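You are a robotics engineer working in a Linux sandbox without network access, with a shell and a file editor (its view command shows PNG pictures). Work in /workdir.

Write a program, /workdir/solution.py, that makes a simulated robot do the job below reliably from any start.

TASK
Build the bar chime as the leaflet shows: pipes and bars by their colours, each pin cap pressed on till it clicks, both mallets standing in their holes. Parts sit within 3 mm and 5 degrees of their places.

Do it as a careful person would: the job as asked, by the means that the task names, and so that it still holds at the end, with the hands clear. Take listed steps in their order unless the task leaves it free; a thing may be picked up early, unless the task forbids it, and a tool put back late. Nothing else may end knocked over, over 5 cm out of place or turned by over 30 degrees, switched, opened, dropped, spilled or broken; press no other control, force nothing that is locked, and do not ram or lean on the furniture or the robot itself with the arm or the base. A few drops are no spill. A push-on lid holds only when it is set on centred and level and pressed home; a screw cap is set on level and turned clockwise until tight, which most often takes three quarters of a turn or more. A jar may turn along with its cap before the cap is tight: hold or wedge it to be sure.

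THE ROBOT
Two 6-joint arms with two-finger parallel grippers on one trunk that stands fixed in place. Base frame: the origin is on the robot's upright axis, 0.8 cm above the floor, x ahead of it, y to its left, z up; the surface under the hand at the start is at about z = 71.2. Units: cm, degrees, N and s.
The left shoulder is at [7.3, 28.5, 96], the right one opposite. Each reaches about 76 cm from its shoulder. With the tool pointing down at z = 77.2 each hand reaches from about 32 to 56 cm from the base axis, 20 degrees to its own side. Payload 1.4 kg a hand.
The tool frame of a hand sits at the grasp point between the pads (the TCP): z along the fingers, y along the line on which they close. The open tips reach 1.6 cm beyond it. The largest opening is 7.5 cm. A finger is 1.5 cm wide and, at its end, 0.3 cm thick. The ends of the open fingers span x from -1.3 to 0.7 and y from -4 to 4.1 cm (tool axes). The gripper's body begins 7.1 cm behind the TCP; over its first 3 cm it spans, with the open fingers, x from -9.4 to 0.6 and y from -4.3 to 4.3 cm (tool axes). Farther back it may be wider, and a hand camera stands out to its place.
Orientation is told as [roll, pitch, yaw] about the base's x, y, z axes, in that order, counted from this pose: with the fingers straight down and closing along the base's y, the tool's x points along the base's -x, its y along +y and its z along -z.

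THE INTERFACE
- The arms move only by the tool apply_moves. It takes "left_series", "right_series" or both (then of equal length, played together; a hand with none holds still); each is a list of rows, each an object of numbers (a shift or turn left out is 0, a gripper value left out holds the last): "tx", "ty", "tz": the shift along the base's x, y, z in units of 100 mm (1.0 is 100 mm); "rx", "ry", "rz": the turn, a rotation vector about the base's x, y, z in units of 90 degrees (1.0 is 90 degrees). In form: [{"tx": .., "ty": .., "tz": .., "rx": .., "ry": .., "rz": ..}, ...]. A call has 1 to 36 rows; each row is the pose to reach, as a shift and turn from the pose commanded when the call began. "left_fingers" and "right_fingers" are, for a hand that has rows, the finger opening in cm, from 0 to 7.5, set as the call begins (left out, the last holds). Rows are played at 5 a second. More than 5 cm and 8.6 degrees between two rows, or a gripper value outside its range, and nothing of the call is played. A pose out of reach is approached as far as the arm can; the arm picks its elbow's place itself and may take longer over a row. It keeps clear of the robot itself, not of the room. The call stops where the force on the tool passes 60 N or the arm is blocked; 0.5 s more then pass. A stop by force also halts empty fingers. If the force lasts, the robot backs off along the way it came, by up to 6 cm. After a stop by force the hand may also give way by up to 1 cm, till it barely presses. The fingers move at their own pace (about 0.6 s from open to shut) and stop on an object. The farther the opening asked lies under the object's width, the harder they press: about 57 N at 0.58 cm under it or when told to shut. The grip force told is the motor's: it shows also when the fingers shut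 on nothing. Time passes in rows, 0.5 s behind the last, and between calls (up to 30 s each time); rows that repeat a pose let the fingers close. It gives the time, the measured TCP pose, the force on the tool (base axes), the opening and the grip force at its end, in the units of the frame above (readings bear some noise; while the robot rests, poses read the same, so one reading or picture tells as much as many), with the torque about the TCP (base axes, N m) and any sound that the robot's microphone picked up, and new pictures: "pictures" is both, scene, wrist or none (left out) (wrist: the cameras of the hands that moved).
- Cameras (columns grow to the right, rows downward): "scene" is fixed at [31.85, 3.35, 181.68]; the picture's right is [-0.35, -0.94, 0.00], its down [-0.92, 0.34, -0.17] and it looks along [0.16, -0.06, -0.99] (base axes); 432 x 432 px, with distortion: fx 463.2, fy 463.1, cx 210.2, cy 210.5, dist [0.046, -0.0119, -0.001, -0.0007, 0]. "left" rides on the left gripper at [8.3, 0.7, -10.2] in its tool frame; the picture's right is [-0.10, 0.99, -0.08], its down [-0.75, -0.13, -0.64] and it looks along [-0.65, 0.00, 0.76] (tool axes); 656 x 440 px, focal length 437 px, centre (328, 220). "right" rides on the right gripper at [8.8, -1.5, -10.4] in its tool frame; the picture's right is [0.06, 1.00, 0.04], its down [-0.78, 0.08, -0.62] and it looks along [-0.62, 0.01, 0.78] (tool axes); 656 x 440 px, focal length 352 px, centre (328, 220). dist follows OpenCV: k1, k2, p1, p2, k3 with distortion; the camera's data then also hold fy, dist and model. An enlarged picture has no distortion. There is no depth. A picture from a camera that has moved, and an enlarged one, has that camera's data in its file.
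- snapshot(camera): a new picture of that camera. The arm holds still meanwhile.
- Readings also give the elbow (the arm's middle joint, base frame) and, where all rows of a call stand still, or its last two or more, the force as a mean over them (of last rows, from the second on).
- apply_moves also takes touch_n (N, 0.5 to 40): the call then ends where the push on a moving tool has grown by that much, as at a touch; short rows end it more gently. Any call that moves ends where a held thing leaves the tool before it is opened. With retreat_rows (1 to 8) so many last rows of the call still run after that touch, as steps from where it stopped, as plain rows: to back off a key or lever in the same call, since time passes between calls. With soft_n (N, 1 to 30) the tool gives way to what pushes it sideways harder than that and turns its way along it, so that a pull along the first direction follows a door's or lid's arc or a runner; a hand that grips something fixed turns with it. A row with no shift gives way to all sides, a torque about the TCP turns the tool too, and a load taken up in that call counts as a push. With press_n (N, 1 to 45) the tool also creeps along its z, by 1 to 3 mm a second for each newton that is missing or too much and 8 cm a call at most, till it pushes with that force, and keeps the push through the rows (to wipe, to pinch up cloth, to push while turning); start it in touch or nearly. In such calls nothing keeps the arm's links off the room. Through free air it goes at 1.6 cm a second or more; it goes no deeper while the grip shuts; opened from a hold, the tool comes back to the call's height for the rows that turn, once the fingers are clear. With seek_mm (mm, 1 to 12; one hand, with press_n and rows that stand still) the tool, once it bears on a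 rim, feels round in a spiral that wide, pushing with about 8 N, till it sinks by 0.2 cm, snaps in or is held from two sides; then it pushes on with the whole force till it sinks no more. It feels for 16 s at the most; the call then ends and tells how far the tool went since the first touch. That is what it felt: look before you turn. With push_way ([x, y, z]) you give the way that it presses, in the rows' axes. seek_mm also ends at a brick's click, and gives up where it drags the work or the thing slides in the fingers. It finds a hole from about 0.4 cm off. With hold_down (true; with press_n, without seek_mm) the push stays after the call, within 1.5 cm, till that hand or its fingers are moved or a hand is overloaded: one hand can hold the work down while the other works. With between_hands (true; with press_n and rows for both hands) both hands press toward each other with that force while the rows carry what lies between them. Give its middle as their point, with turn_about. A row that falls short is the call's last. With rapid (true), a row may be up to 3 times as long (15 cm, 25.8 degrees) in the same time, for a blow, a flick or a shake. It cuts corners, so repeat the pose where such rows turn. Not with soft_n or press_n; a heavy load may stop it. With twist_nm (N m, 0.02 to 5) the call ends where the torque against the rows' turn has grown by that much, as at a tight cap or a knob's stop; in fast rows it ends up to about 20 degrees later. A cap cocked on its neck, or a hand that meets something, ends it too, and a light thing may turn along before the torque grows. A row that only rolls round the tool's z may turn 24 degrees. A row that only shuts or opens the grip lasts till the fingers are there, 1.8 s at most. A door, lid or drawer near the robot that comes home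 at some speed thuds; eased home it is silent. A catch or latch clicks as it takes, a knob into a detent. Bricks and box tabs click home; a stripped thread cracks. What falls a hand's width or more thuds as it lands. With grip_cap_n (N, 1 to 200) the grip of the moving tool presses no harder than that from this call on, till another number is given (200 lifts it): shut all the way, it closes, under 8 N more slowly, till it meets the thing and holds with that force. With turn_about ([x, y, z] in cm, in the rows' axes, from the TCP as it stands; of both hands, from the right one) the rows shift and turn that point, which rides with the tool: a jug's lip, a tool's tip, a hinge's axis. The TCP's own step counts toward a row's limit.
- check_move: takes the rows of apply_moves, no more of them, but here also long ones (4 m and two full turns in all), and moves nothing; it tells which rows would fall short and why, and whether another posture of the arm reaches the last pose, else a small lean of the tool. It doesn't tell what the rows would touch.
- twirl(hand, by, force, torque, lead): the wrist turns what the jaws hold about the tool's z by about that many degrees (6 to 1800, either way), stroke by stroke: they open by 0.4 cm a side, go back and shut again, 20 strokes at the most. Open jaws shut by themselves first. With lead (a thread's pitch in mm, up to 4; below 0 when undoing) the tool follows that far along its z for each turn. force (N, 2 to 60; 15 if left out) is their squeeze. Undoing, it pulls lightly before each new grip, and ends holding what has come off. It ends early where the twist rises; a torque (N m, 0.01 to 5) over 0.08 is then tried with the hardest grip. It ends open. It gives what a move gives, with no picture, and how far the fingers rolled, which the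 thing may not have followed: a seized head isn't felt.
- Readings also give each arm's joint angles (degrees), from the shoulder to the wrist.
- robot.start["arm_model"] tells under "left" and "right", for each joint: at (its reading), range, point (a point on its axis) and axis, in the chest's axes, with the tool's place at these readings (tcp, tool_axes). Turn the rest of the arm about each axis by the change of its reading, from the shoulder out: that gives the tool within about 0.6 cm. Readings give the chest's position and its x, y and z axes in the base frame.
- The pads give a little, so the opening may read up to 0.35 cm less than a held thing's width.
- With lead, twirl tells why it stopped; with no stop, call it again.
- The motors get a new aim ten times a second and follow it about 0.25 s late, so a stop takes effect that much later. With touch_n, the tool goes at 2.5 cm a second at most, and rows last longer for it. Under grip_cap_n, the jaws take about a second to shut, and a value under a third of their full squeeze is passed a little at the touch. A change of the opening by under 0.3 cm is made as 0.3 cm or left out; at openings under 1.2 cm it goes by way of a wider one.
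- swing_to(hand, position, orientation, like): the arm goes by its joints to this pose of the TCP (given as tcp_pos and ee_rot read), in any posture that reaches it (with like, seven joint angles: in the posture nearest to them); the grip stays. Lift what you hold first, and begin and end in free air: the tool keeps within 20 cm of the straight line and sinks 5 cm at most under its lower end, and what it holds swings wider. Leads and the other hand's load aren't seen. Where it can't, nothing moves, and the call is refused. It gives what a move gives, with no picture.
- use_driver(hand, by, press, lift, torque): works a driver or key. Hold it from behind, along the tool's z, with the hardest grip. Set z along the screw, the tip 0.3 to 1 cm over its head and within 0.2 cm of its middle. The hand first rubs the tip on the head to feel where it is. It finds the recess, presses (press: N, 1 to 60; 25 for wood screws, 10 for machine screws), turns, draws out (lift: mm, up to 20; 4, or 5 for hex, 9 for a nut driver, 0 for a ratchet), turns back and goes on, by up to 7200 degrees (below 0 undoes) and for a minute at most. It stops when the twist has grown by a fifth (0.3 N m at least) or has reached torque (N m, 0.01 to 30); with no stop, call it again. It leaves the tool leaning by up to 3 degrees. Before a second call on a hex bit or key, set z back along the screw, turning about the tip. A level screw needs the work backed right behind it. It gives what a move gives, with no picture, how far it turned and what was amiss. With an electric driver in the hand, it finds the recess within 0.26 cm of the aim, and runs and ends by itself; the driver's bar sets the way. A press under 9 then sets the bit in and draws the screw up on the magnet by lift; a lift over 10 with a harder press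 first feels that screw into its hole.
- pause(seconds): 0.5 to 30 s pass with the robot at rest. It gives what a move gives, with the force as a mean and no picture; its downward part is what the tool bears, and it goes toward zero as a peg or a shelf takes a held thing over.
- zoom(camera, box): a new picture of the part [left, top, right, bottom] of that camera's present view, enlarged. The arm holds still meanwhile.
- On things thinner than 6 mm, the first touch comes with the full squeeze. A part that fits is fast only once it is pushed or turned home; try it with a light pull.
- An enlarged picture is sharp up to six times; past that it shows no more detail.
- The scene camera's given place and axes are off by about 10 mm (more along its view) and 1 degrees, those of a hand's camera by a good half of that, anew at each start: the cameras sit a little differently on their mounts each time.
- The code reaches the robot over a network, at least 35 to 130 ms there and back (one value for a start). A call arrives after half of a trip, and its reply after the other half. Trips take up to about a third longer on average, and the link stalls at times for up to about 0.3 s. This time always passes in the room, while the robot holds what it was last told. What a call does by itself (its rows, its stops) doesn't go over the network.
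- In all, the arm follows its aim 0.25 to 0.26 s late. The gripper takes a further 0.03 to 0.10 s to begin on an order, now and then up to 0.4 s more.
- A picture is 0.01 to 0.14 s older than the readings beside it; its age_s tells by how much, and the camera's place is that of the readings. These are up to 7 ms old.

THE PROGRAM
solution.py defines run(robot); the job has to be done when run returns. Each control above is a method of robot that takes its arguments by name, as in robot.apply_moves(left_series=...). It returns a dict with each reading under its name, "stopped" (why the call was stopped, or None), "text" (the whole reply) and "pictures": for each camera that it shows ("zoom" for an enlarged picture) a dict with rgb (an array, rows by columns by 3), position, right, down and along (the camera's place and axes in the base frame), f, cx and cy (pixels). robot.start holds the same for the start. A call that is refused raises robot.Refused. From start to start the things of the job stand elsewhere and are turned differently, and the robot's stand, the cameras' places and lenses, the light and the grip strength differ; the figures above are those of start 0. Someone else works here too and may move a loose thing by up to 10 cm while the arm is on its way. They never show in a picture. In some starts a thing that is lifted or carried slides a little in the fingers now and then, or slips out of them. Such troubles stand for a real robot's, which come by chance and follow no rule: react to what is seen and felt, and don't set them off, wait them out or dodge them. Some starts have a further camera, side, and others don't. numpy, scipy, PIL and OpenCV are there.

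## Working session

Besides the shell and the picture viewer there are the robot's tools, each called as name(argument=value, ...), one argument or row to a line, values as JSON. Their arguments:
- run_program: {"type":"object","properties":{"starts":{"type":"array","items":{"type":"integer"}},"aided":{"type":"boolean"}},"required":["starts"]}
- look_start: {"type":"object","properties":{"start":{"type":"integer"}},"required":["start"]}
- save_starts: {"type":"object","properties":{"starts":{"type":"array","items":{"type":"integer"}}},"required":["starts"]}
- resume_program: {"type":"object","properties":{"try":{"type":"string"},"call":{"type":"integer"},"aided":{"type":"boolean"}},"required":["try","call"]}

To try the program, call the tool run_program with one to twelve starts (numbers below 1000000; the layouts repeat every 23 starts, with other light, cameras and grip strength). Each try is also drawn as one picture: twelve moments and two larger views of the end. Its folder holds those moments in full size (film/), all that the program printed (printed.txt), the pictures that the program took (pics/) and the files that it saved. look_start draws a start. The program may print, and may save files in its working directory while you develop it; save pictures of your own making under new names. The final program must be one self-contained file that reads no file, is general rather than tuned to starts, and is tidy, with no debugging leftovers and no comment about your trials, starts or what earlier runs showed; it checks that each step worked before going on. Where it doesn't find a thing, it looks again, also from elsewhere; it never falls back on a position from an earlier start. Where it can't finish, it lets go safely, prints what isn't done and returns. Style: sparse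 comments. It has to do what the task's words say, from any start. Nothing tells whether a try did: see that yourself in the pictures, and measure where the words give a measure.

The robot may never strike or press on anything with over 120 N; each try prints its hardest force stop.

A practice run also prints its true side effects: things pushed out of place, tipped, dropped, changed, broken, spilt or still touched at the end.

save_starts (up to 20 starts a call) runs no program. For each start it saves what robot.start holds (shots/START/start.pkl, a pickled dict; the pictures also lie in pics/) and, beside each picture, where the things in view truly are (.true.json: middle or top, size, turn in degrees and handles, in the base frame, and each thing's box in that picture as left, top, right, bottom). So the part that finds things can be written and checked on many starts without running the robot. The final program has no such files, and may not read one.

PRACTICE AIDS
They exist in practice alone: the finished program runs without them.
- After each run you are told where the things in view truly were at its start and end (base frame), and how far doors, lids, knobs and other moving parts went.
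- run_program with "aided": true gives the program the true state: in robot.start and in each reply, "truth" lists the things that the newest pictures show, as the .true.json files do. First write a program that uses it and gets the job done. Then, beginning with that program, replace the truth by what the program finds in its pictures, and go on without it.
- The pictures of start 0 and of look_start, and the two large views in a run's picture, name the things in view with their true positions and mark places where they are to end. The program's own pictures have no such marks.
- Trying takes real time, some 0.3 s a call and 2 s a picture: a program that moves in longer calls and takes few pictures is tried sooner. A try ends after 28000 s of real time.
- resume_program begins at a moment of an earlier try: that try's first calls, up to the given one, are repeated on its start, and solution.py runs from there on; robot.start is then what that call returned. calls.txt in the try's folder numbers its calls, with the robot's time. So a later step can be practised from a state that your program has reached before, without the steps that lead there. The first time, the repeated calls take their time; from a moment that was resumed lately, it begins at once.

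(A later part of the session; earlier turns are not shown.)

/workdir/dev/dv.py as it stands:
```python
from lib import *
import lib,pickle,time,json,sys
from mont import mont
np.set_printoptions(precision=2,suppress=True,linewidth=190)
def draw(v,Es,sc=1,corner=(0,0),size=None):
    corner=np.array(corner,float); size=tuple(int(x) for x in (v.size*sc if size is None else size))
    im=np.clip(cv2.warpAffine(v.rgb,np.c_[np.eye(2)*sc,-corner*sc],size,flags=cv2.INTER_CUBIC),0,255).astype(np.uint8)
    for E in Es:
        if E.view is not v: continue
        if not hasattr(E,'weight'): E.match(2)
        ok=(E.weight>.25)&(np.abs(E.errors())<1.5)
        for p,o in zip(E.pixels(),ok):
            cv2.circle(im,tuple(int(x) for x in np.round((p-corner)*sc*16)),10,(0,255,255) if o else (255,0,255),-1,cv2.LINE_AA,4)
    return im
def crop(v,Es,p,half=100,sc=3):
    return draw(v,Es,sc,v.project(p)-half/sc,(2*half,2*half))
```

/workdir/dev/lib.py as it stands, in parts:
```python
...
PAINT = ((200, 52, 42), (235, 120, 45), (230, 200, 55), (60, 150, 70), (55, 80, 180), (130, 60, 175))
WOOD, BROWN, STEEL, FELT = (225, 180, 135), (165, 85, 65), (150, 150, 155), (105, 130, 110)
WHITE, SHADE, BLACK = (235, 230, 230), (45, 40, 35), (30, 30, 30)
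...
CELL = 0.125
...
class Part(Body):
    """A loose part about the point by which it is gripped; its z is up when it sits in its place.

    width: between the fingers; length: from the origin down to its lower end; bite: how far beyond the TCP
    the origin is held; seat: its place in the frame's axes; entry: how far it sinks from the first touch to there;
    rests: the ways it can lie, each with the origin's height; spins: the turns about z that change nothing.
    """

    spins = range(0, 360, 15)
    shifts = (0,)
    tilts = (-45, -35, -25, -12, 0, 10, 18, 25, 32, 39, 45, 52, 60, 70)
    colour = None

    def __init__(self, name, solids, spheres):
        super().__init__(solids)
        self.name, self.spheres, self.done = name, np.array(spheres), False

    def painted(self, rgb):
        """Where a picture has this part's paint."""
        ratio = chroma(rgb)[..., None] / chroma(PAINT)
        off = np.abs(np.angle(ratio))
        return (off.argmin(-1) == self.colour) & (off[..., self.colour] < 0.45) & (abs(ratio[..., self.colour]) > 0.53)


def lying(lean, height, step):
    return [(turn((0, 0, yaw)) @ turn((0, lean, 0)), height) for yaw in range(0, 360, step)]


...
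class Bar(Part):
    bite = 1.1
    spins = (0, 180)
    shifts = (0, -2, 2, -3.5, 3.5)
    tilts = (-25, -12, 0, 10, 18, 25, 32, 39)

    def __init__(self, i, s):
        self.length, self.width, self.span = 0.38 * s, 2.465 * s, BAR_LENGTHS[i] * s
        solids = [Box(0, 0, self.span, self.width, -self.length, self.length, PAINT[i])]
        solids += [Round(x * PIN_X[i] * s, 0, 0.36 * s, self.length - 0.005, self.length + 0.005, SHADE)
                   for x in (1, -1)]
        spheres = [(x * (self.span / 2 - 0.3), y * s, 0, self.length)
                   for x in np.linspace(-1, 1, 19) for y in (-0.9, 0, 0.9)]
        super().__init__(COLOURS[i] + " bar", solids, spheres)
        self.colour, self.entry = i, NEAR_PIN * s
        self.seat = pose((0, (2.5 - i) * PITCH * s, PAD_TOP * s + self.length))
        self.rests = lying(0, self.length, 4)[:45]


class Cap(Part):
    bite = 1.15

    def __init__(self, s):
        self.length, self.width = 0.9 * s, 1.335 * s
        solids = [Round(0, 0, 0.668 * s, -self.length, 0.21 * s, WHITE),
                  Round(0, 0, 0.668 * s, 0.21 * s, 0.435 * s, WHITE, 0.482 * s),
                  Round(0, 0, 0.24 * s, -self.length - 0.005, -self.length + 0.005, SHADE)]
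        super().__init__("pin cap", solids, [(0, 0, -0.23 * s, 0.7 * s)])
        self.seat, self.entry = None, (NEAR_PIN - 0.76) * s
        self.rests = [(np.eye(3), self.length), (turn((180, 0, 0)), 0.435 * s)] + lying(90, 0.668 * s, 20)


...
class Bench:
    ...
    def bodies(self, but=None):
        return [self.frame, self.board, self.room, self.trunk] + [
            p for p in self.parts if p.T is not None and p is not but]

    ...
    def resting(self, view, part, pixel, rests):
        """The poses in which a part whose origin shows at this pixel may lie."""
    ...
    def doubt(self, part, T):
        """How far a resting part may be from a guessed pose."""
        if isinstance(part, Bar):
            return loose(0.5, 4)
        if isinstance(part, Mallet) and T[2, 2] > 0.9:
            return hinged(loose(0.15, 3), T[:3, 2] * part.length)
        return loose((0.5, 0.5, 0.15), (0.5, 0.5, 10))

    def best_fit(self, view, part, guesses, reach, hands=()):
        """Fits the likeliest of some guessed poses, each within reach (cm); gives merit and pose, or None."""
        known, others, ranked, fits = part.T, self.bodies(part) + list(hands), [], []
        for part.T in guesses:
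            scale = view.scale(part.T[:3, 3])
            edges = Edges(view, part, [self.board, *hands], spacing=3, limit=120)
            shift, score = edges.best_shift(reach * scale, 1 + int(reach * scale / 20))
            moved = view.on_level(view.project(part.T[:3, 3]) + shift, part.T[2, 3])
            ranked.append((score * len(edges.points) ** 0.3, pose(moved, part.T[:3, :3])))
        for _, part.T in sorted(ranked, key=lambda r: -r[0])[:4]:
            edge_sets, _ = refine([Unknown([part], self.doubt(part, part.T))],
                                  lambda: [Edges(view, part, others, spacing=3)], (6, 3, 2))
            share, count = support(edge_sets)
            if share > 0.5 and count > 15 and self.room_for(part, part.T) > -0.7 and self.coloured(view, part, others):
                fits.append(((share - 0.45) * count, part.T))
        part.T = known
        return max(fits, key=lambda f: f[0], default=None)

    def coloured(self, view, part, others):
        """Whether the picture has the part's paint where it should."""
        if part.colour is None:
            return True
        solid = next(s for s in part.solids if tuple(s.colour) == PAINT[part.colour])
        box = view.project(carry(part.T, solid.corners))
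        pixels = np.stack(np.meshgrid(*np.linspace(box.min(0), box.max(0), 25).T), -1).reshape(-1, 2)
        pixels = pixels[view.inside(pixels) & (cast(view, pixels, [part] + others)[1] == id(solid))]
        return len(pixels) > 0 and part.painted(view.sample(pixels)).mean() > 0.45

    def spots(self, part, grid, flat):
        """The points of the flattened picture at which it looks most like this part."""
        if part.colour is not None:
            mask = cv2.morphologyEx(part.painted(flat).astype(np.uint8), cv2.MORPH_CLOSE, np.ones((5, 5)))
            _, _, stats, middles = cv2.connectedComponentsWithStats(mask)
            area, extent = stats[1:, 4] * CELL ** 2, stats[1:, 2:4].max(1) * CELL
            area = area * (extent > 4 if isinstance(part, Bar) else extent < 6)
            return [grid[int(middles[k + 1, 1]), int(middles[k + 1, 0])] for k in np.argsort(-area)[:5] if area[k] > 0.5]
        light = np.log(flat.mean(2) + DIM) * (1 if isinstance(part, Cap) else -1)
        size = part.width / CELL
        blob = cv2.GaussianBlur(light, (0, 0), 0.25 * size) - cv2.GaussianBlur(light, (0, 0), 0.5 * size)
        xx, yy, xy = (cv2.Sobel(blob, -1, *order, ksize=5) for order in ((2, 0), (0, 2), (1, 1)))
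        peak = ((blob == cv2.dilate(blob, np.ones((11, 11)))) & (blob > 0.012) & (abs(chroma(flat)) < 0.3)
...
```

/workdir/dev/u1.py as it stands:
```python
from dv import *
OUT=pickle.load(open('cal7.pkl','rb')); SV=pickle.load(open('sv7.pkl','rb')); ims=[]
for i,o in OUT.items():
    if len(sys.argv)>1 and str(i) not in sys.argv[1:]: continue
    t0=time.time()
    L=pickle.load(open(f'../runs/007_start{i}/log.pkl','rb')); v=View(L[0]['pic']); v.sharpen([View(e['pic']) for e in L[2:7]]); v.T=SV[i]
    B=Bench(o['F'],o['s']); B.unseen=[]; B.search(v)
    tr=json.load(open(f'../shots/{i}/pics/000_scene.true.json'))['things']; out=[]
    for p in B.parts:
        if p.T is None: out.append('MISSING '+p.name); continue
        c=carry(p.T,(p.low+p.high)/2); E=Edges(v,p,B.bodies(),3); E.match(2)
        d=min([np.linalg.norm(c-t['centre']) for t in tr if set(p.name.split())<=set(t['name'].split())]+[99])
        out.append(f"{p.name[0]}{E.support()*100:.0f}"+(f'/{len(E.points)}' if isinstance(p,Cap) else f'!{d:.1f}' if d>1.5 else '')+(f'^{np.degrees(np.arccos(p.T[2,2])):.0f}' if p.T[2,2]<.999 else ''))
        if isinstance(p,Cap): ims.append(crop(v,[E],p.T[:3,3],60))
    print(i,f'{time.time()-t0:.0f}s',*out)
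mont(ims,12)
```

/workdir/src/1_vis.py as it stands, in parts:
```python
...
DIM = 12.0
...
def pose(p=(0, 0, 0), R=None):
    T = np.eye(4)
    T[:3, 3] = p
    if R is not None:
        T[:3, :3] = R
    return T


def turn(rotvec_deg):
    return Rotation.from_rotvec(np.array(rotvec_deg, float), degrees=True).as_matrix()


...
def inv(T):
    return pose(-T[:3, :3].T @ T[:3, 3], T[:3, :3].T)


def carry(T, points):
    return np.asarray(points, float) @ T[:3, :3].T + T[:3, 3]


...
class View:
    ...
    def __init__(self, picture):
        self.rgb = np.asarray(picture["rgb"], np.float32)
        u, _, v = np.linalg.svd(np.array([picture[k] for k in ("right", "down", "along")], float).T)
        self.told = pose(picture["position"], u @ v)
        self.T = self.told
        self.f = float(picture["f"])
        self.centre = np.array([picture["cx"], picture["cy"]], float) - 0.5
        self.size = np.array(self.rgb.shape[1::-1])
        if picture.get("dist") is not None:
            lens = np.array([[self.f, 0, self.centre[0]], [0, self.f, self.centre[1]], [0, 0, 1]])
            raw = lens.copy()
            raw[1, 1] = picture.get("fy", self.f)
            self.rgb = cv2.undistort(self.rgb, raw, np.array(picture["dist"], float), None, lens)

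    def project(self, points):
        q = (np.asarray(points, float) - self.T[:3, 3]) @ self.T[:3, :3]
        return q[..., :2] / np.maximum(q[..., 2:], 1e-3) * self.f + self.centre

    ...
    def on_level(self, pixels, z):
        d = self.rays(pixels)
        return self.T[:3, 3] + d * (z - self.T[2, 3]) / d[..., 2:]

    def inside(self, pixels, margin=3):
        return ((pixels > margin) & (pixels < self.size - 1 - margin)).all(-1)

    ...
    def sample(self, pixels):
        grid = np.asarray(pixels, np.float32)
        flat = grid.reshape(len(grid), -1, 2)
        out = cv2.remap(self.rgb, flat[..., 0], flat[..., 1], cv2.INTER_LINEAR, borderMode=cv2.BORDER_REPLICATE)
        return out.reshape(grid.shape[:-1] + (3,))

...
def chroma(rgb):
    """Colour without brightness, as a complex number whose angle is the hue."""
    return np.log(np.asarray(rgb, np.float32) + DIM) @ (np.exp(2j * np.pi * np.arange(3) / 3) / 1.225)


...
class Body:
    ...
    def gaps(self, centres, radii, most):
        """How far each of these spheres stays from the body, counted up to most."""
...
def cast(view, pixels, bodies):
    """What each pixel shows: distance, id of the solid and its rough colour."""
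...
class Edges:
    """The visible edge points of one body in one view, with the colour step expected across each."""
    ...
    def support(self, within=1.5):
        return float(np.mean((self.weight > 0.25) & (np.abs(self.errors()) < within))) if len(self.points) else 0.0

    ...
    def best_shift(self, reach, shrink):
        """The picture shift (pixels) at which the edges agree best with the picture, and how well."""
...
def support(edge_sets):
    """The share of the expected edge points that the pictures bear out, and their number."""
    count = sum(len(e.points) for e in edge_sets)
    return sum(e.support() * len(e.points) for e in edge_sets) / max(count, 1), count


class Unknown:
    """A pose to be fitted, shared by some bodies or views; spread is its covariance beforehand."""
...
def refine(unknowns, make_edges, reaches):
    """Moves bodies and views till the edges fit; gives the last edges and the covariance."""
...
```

View /workdir/m.png

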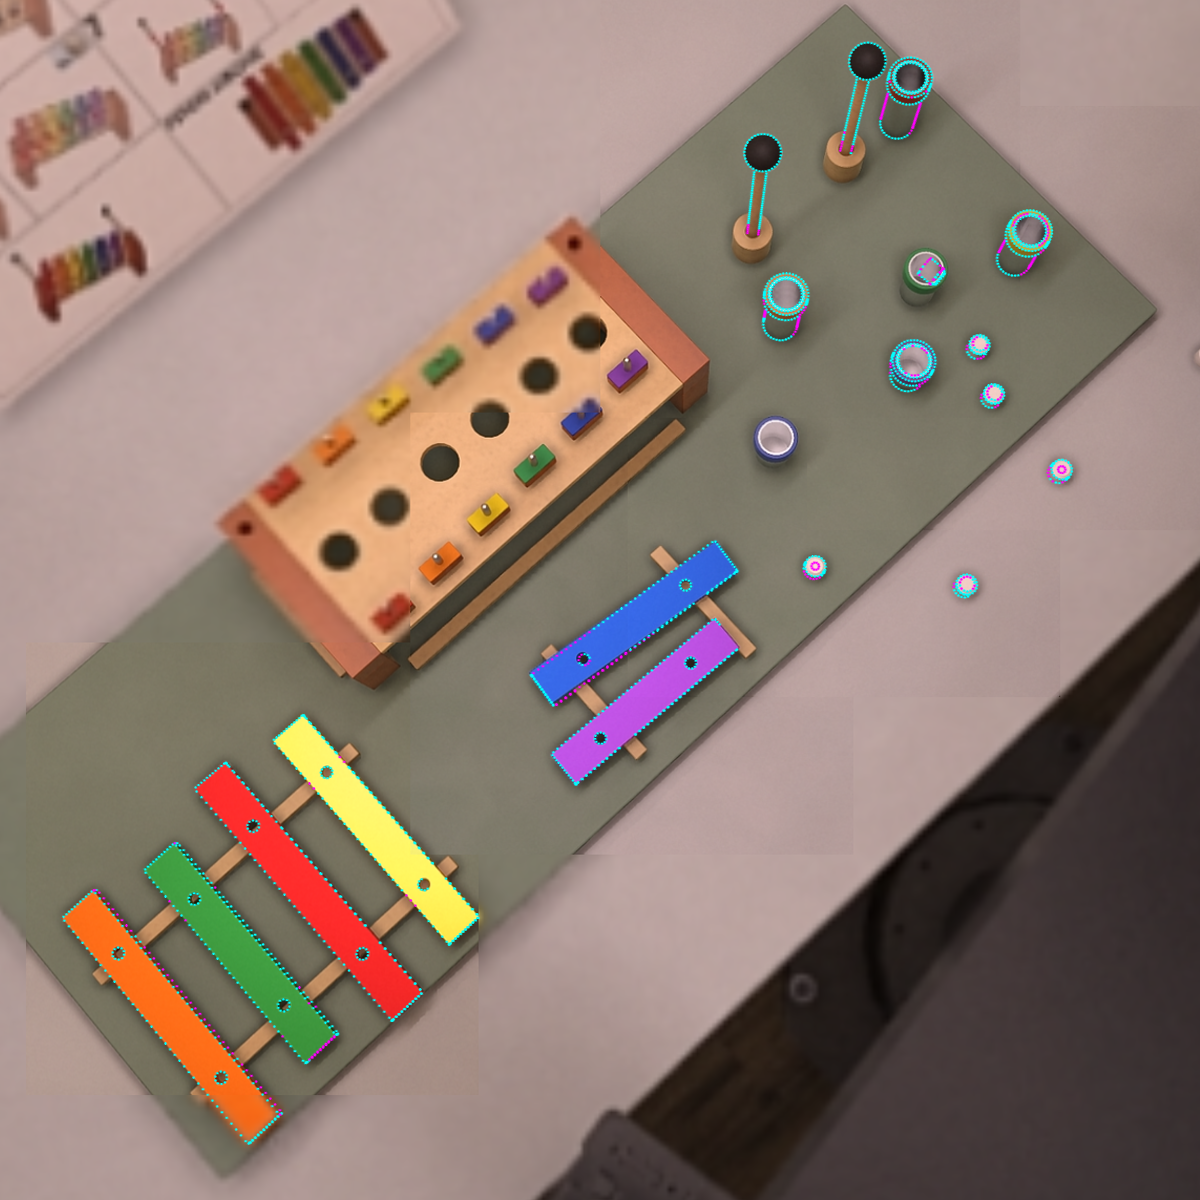

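View /workdir/m2.png

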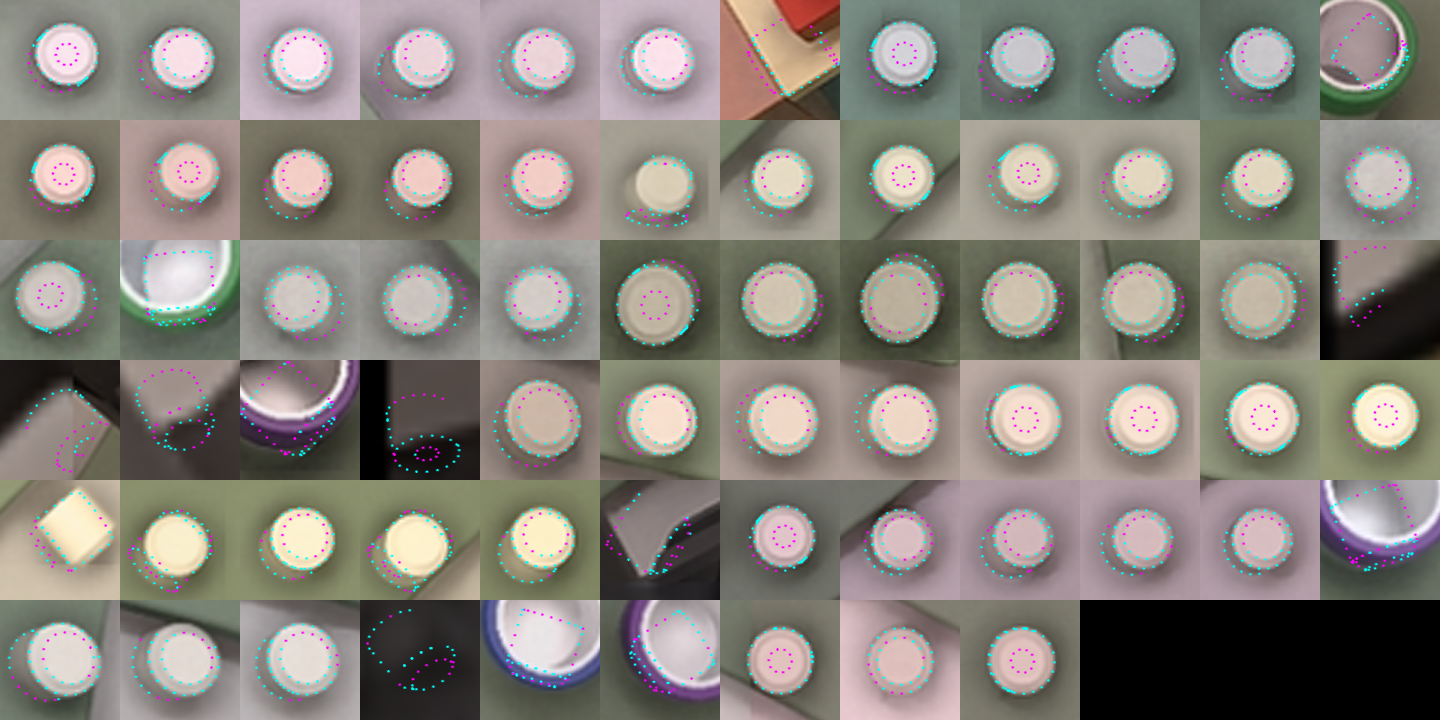

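```bash
cd /workdir && python - <<'E'
p='src/2_kit.py'; t=open(p).read()
i=t.index('    def painted('); j=t.index('def lying(')
t=t[:i]+'''    def painted(self, tints):
        """Which of these chroma values are those of this part's paint."""
        off = np.abs(np.angle(tints[..., None] / chroma(PAINT)))
        return (off.argmin(-1) == self.colour) & (off[..., self.colour] < 0.5) & (abs(tints) > VIVID[self.colour])


'''+t[j:]
t=t.replace("WOOD, BROWN, STEEL","VIVID = (0.45, 0.55, 0.45, 0.3, 0.22, 0.2)\nWOOD, BROWN, STEEL")
open(p,'w').write(t)
p='src/1_vis.py'; t=open(p).read()
t=t.replace("        self.size = np.array(self.rgb.shape[1::-1])\n        if","        self.size = np.array(self.rgb.shape[1::-1])\n        self.cast = 0j\n        if").replace("self.cast = 0j","self.tint = 0j")
open(p,'w').write(t)
p='src/4_bench.py'; t=open(p).read()
i=t.index('    def best_fit(')
t=t[:i]+'''    def best_fit(self, view, part, guesses, reach, hands=()):
        """Fits the likeliest of some guessed poses, each within reach (cm); gives merit and pose, or None."""
        known, others, ranked, fits = part.T, self.bodies(part) + list(hands), [], []
        for part.T in guesses:
            scale = view.scale(part.T[:3, 3])
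            edges = Edges(view, part, hands, spacing=3, limit=100)
            shift, score = edges.best_shift(reach * scale, 1 + int(max(reach, 0.6) * scale / 16))
            moved = view.on_level(view.project(part.T[:3, 3]) + shift, part.T[2, 3])
            ranked.append((score + 0.3 * abs(part.T[2, 2]), pose(moved, part.T[:3, :3])))
        for _, part.T in sorted(ranked, key=lambda r: -r[0])[:part.fits]:
            edge_sets, _ = refine([Unknown([part], self.doubt(part, part.T))],
                                  lambda: [Edges(view, part, others, spacing=3)], (6, 3, 2))
            share, count = support(edge_sets)
            if count > 15 and share > 0.45 and self.plausible(part, part.T):
                if isinstance(part, Cap):
                    fits.append((likeness(view, part, others) - 0.72, part.T))
                elif self.coloured(view, part, others):
                    fits.append(((share - 0.55) * count, part.T))
        part.T = known
        return max((f for f in fits if f[0] > 0), key=lambda f: f[0], default=None)

    def plausible(self, part, T):
        spheres = part.spheres[-5:] if isinstance(part, Mallet) else part.spheres
        return self.gaps(carry(T, spheres[:, :3]), spheres[:, 3], part).min() > -0.8

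    def coloured(self, view, part, others):
        """Whether the picture has the part's paint where it should."""
        if part.colour is None:
            return True
        solid = next(s for s in part.solids if tuple(s.colour) == PAINT[part.colour])
        box = view.project(carry(part.T, solid.corners))
        pixels = np.stack(np.meshgrid(*np.linspace(box.min(0), box.max(0), 25).T), -1).reshape(-1, 2)
        pixels = pixels[view.inside(pixels) & (cast(view, pixels, [part] + others)[1] == id(solid))]
        return len(pixels) > 0 and part.painted(chroma(view.sample(pixels)) - view.tint).mean() > 0.35

    def search(self, view, hands=()):
        """Looks for the parts whose places aren't known."""
        xs, ys = np.meshgrid(np.arange(-36, 21, CELL), np.arange(-56, 56, CELL), indexing="ij")
        grid = carry(self.T, np.stack([xs, ys, np.full_like(xs, self.mat_z + 1 - self.deck_z)], -1))
        pixels = view.project(grid)
        flat = view.sample(pixels)
        some = pixels[::12, ::12].reshape(-1, 2)
        table = some[view.inside(some) & (cast(view, some, self.bodies() + list(hands))[1] == id(self.room.solids[0]))]
        if len(table) > 30:
            view.tint = chroma(np.median(view.sample(table), axis=0))
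        for mallet in self.mallets:
            for socket in self.stands + self.holes:
                found = mallet.T is None and self.best_fit(view, mallet, mallet.leans(self.T @ socket), 0.2, hands)
                if found:
                    mallet.T = found[1]
        tints = chroma(flat) - view.tint
        for kind in [[p] for p in self.bars + self.pipes] + [self.mallets, self.caps]:
            missing = [p for p in kind if p.T is None]
            if missing:
                part = missing[0]
                spots = pixels[blobs(flat, part) if part.colour is None else patches(tints, part)]
                self.assign(view, missing, spots[view.inside(spots)], hands)

    def assign(self, view, missing, pixels, hands):
        """Gives missing parts of one kind the best poses that fit at these pixels."""
        part = missing[0]
        _, owners, colours = cast(view, pixels, self.bodies() + list(hands))
        if part.colour is None:
            grounds = [self.room, self.board, self.frame] + self.bars
            pixels = pixels[np.isin(owners, [id(body.solids[0]) for body in grounds])][:2 * len(missing) + 6]
        elif isinstance(part, Pipe):
            pixels = pixels[~part.painted(chroma(colours)) | (abs(chroma(colours)) < 0.9 * abs(chroma(PAINT[part.colour])))]
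        fits = [self.best_fit(view, part, self.resting(view, part, pixel, part.rests), part.reach, hands)
                for pixel in pixels]
        for _, T in sorted(filter(None, fits), key=lambda f: -f[0]):
            if missing and self.plausible(missing[-1], T):
                missing.pop().T = T


def patches(tints, part):
    """The cells of a flattened picture at the middles of the largest patches of the part's paint."""
    mask = cv2.morphologyEx(part.painted(tints).astype(np.uint8), cv2.MORPH_CLOSE, np.ones((5, 5)))
    _, _, stats, middles = cv2.connectedComponentsWithStats(mask)
    area, extent = stats[1:, 4] * CELL ** 2, stats[1:, 2:4].max(1) * CELL
    area = area * (area > 8 if isinstance(part, Bar) else extent < 6)
    chosen = [k for k in np.argsort(-area)[:7] if area[k] > 0.4]
    return tuple(middles[1:][chosen, ::-1].astype(int).T)


def blobs(flat, part):
    """The cells with a pale (cap) or dark (mallet head) round spot, the clearest first."""
    light = np.log(flat.mean(2) + DIM)
    if isinstance(part, Cap):
        light = np.maximum(light, np.percentile(light, 70) - 0.8)
    else:
        light = -light
    size = part.width / CELL
    blob = cv2.GaussianBlur(light, (0, 0), 0.25 * size) - cv2.GaussianBlur(light, (0, 0), 0.5 * size)
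    xx, yy, xy = (cv2.Sobel(blob, -1, *order, ksize=5) for order in ((2, 0), (0, 2), (1, 1)))
    peaks = ((blob == cv2.dilate(blob, np.ones((11, 11)))) & (blob > (0.012 if isinstance(part, Cap) else 0.12))
             & (xx * yy - xy ** 2 > 0.15 * (xx + yy) ** 2))
    return tuple(np.argwhere(peaks)[np.argsort(-blob[peaks])].T)


def likeness(view, part, others):
    """The share of the brightness pattern round a small part that a shaded drawing of it explains."""
    middle, n = carry(part.T, (part.low + part.high) / 2), 48
    steps = np.linspace(-1, 1, n) * 0.9 * part.width * view.scale(middle)
    pixels = view.project(middle) + np.stack(np.meshgrid(steps, steps), -1)
    _, owner, colour = cast(view, pixels.reshape(-1, 2), [part] + others)
    own = np.isin(owner, [id(s) for s in part.solids]).reshape(n, n).astype(float)
    drawn = np.log(colour.mean(1) + DIM).reshape(n, n)
    x, y = np.meshgrid(steps, steps)
    layers = [own, own * drawn, (1 - own) * drawn, (1 - own) * cv2.GaussianBlur(own, (0, 0), n / 8), 1 - own, x, y,
              np.log(view.sample(pixels).mean(2) + DIM)]
    columns = np.stack([cv2.GaussianBlur(layer, (0, 0), 1.2).ravel() for layer in layers], 1)
    weights = np.linalg.lstsq(columns[:, :-1], columns[:, -1], rcond=None)[0]
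    return (weights[1] > 0) * (1 - np.var(columns[:, :-1] @ weights - columns[:, -1]) / (np.var(columns[:, -1]) + 1e-9))
'''
open(p,'w').write(t)
p='src/2_kit.py'; t=open(p).read()
t=t.replace("    colour = None\n","    colour = None\n    reach, fits = 0.9, 4\n")
t=t.replace("    spins = (0, 180)\n","    reach, fits = 4, 2\n    spins = (0, 180)\n").replace("    bite = 1.15\n","    bite = 1.15\n    reach, fits = 0.5, 9\n")
t+='''
    def leans(self, upright):
        """The ways it may lean in a socket."""
        foot = pose((0, 0, -self.length))
        return [upright @ foot @ pose(R=turn((x, y, 0))) @ inv(foot)
                for x in np.linspace(-3, 3, 5) for y in np.linspace(-3, 3, 5)]
'''
open(p,'w').write(t)
E
cat src/*.py > dev/lib.py; cd dev; sed -i "s|f'/{len(E.points)}'|f'/{100*likeness(v,p,B.bodies(p)):.0f}'|; s/d>1.5/d>3/" u1.py; time python u1.py
```

```text
0 11s r82 o86 y86 g73 b87 p85 r82 o72 y76 g97 MISSING blue bar MISSING purple bar p82/91 p80/91 p86/92 p81/93 p63/95 p71/96 m92 m90
1 12s r87 o81 y82 g88 b89 p86 r80 o93 y77 g85 MISSING blue bar MISSING purple bar p49/81^90 p50/88^90 p75/91 p79/93 p72/94 p66/95 m94 m94
2 11s r76 o84 y72 g81 b62 p88 r99^4 o77 y96^6 g79 MISSING blue bar MISSING purple bar p64/85 p67/90 p79/92 p78/96 p76/97 p63/97 m95 m91
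3 10s r81 o82 y88 g82 b89 p76 MISSING red bar o82!10.1^10 y57!16.9 g81 b100 p98^3 p66/90 p77/91 p69/91 p77/92 p65/95 p78/96 m95 m94
4 11s r90 o89 y90 g56!23.4^86 b94 p88 r96 o97 y98 g98 b73 p68 p43/90^90 p77/93 p81/93 p67/94 p62/95 p65/95 m100 m87
5 11s r100 o85 y90 g60!28.4^86 b78 p99 r98 o98 y94^21 g97 b94^4 MISSING purple bar p89/91 p49/93^90 p77/96 p75/96 p75/97 p75/98 m100 m100
6 12s MISSING red pipe o84 y90 g90 b94 p91 MISSING red bar MISSING orange bar y70 MISSING green bar b76^5 p77 p50/86^90 p82/88 p88/91 p85/91 p46/92^90 p54/94 m95 m94
7 11s r81 o90 y82 g85 b88 p73 r73 o75 y72 g92 MISSING blue bar MISSING purple bar p78/90 p82/92 p79/92 p76/92 p72/94 p72/95 m93 m89
8 13s r80 o80 y87 g86 b90 p90 r83^4 o78 MISSING yellow bar g93 b100 MISSING purple bar p76/90^90 p67/97 p79/97 p71/98 p75/98 p56/98 m94 m90
9 11s r80 o83 y84 g82 b87 p80 r81 o78 y77 g79^5 MISSING blue bar p100 p49/82^90 p75/87 p85/88 p83/89 p73/93 p67/96 m94 m91
10 9s r95 o89 y90 g90 b93 p87 MISSING red bar MISSING orange bar y65 g58 b78 p77 MISSING pin cap p82/79 p43/79^90 p52/81^90 p36/90^90 p73/91 m96 m95
11 11s MISSING red pipe o84 y87 MISSING green pipe b71 p87 r99 o83 y99 g93 b94 MISSING purple bar p54/83^90 p74/89^90 p39/93^90 p58/92 p78/93 p61/98 m93 m92
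real	2m14.529s
user	2m38.656s
sys	0m3.776s
```

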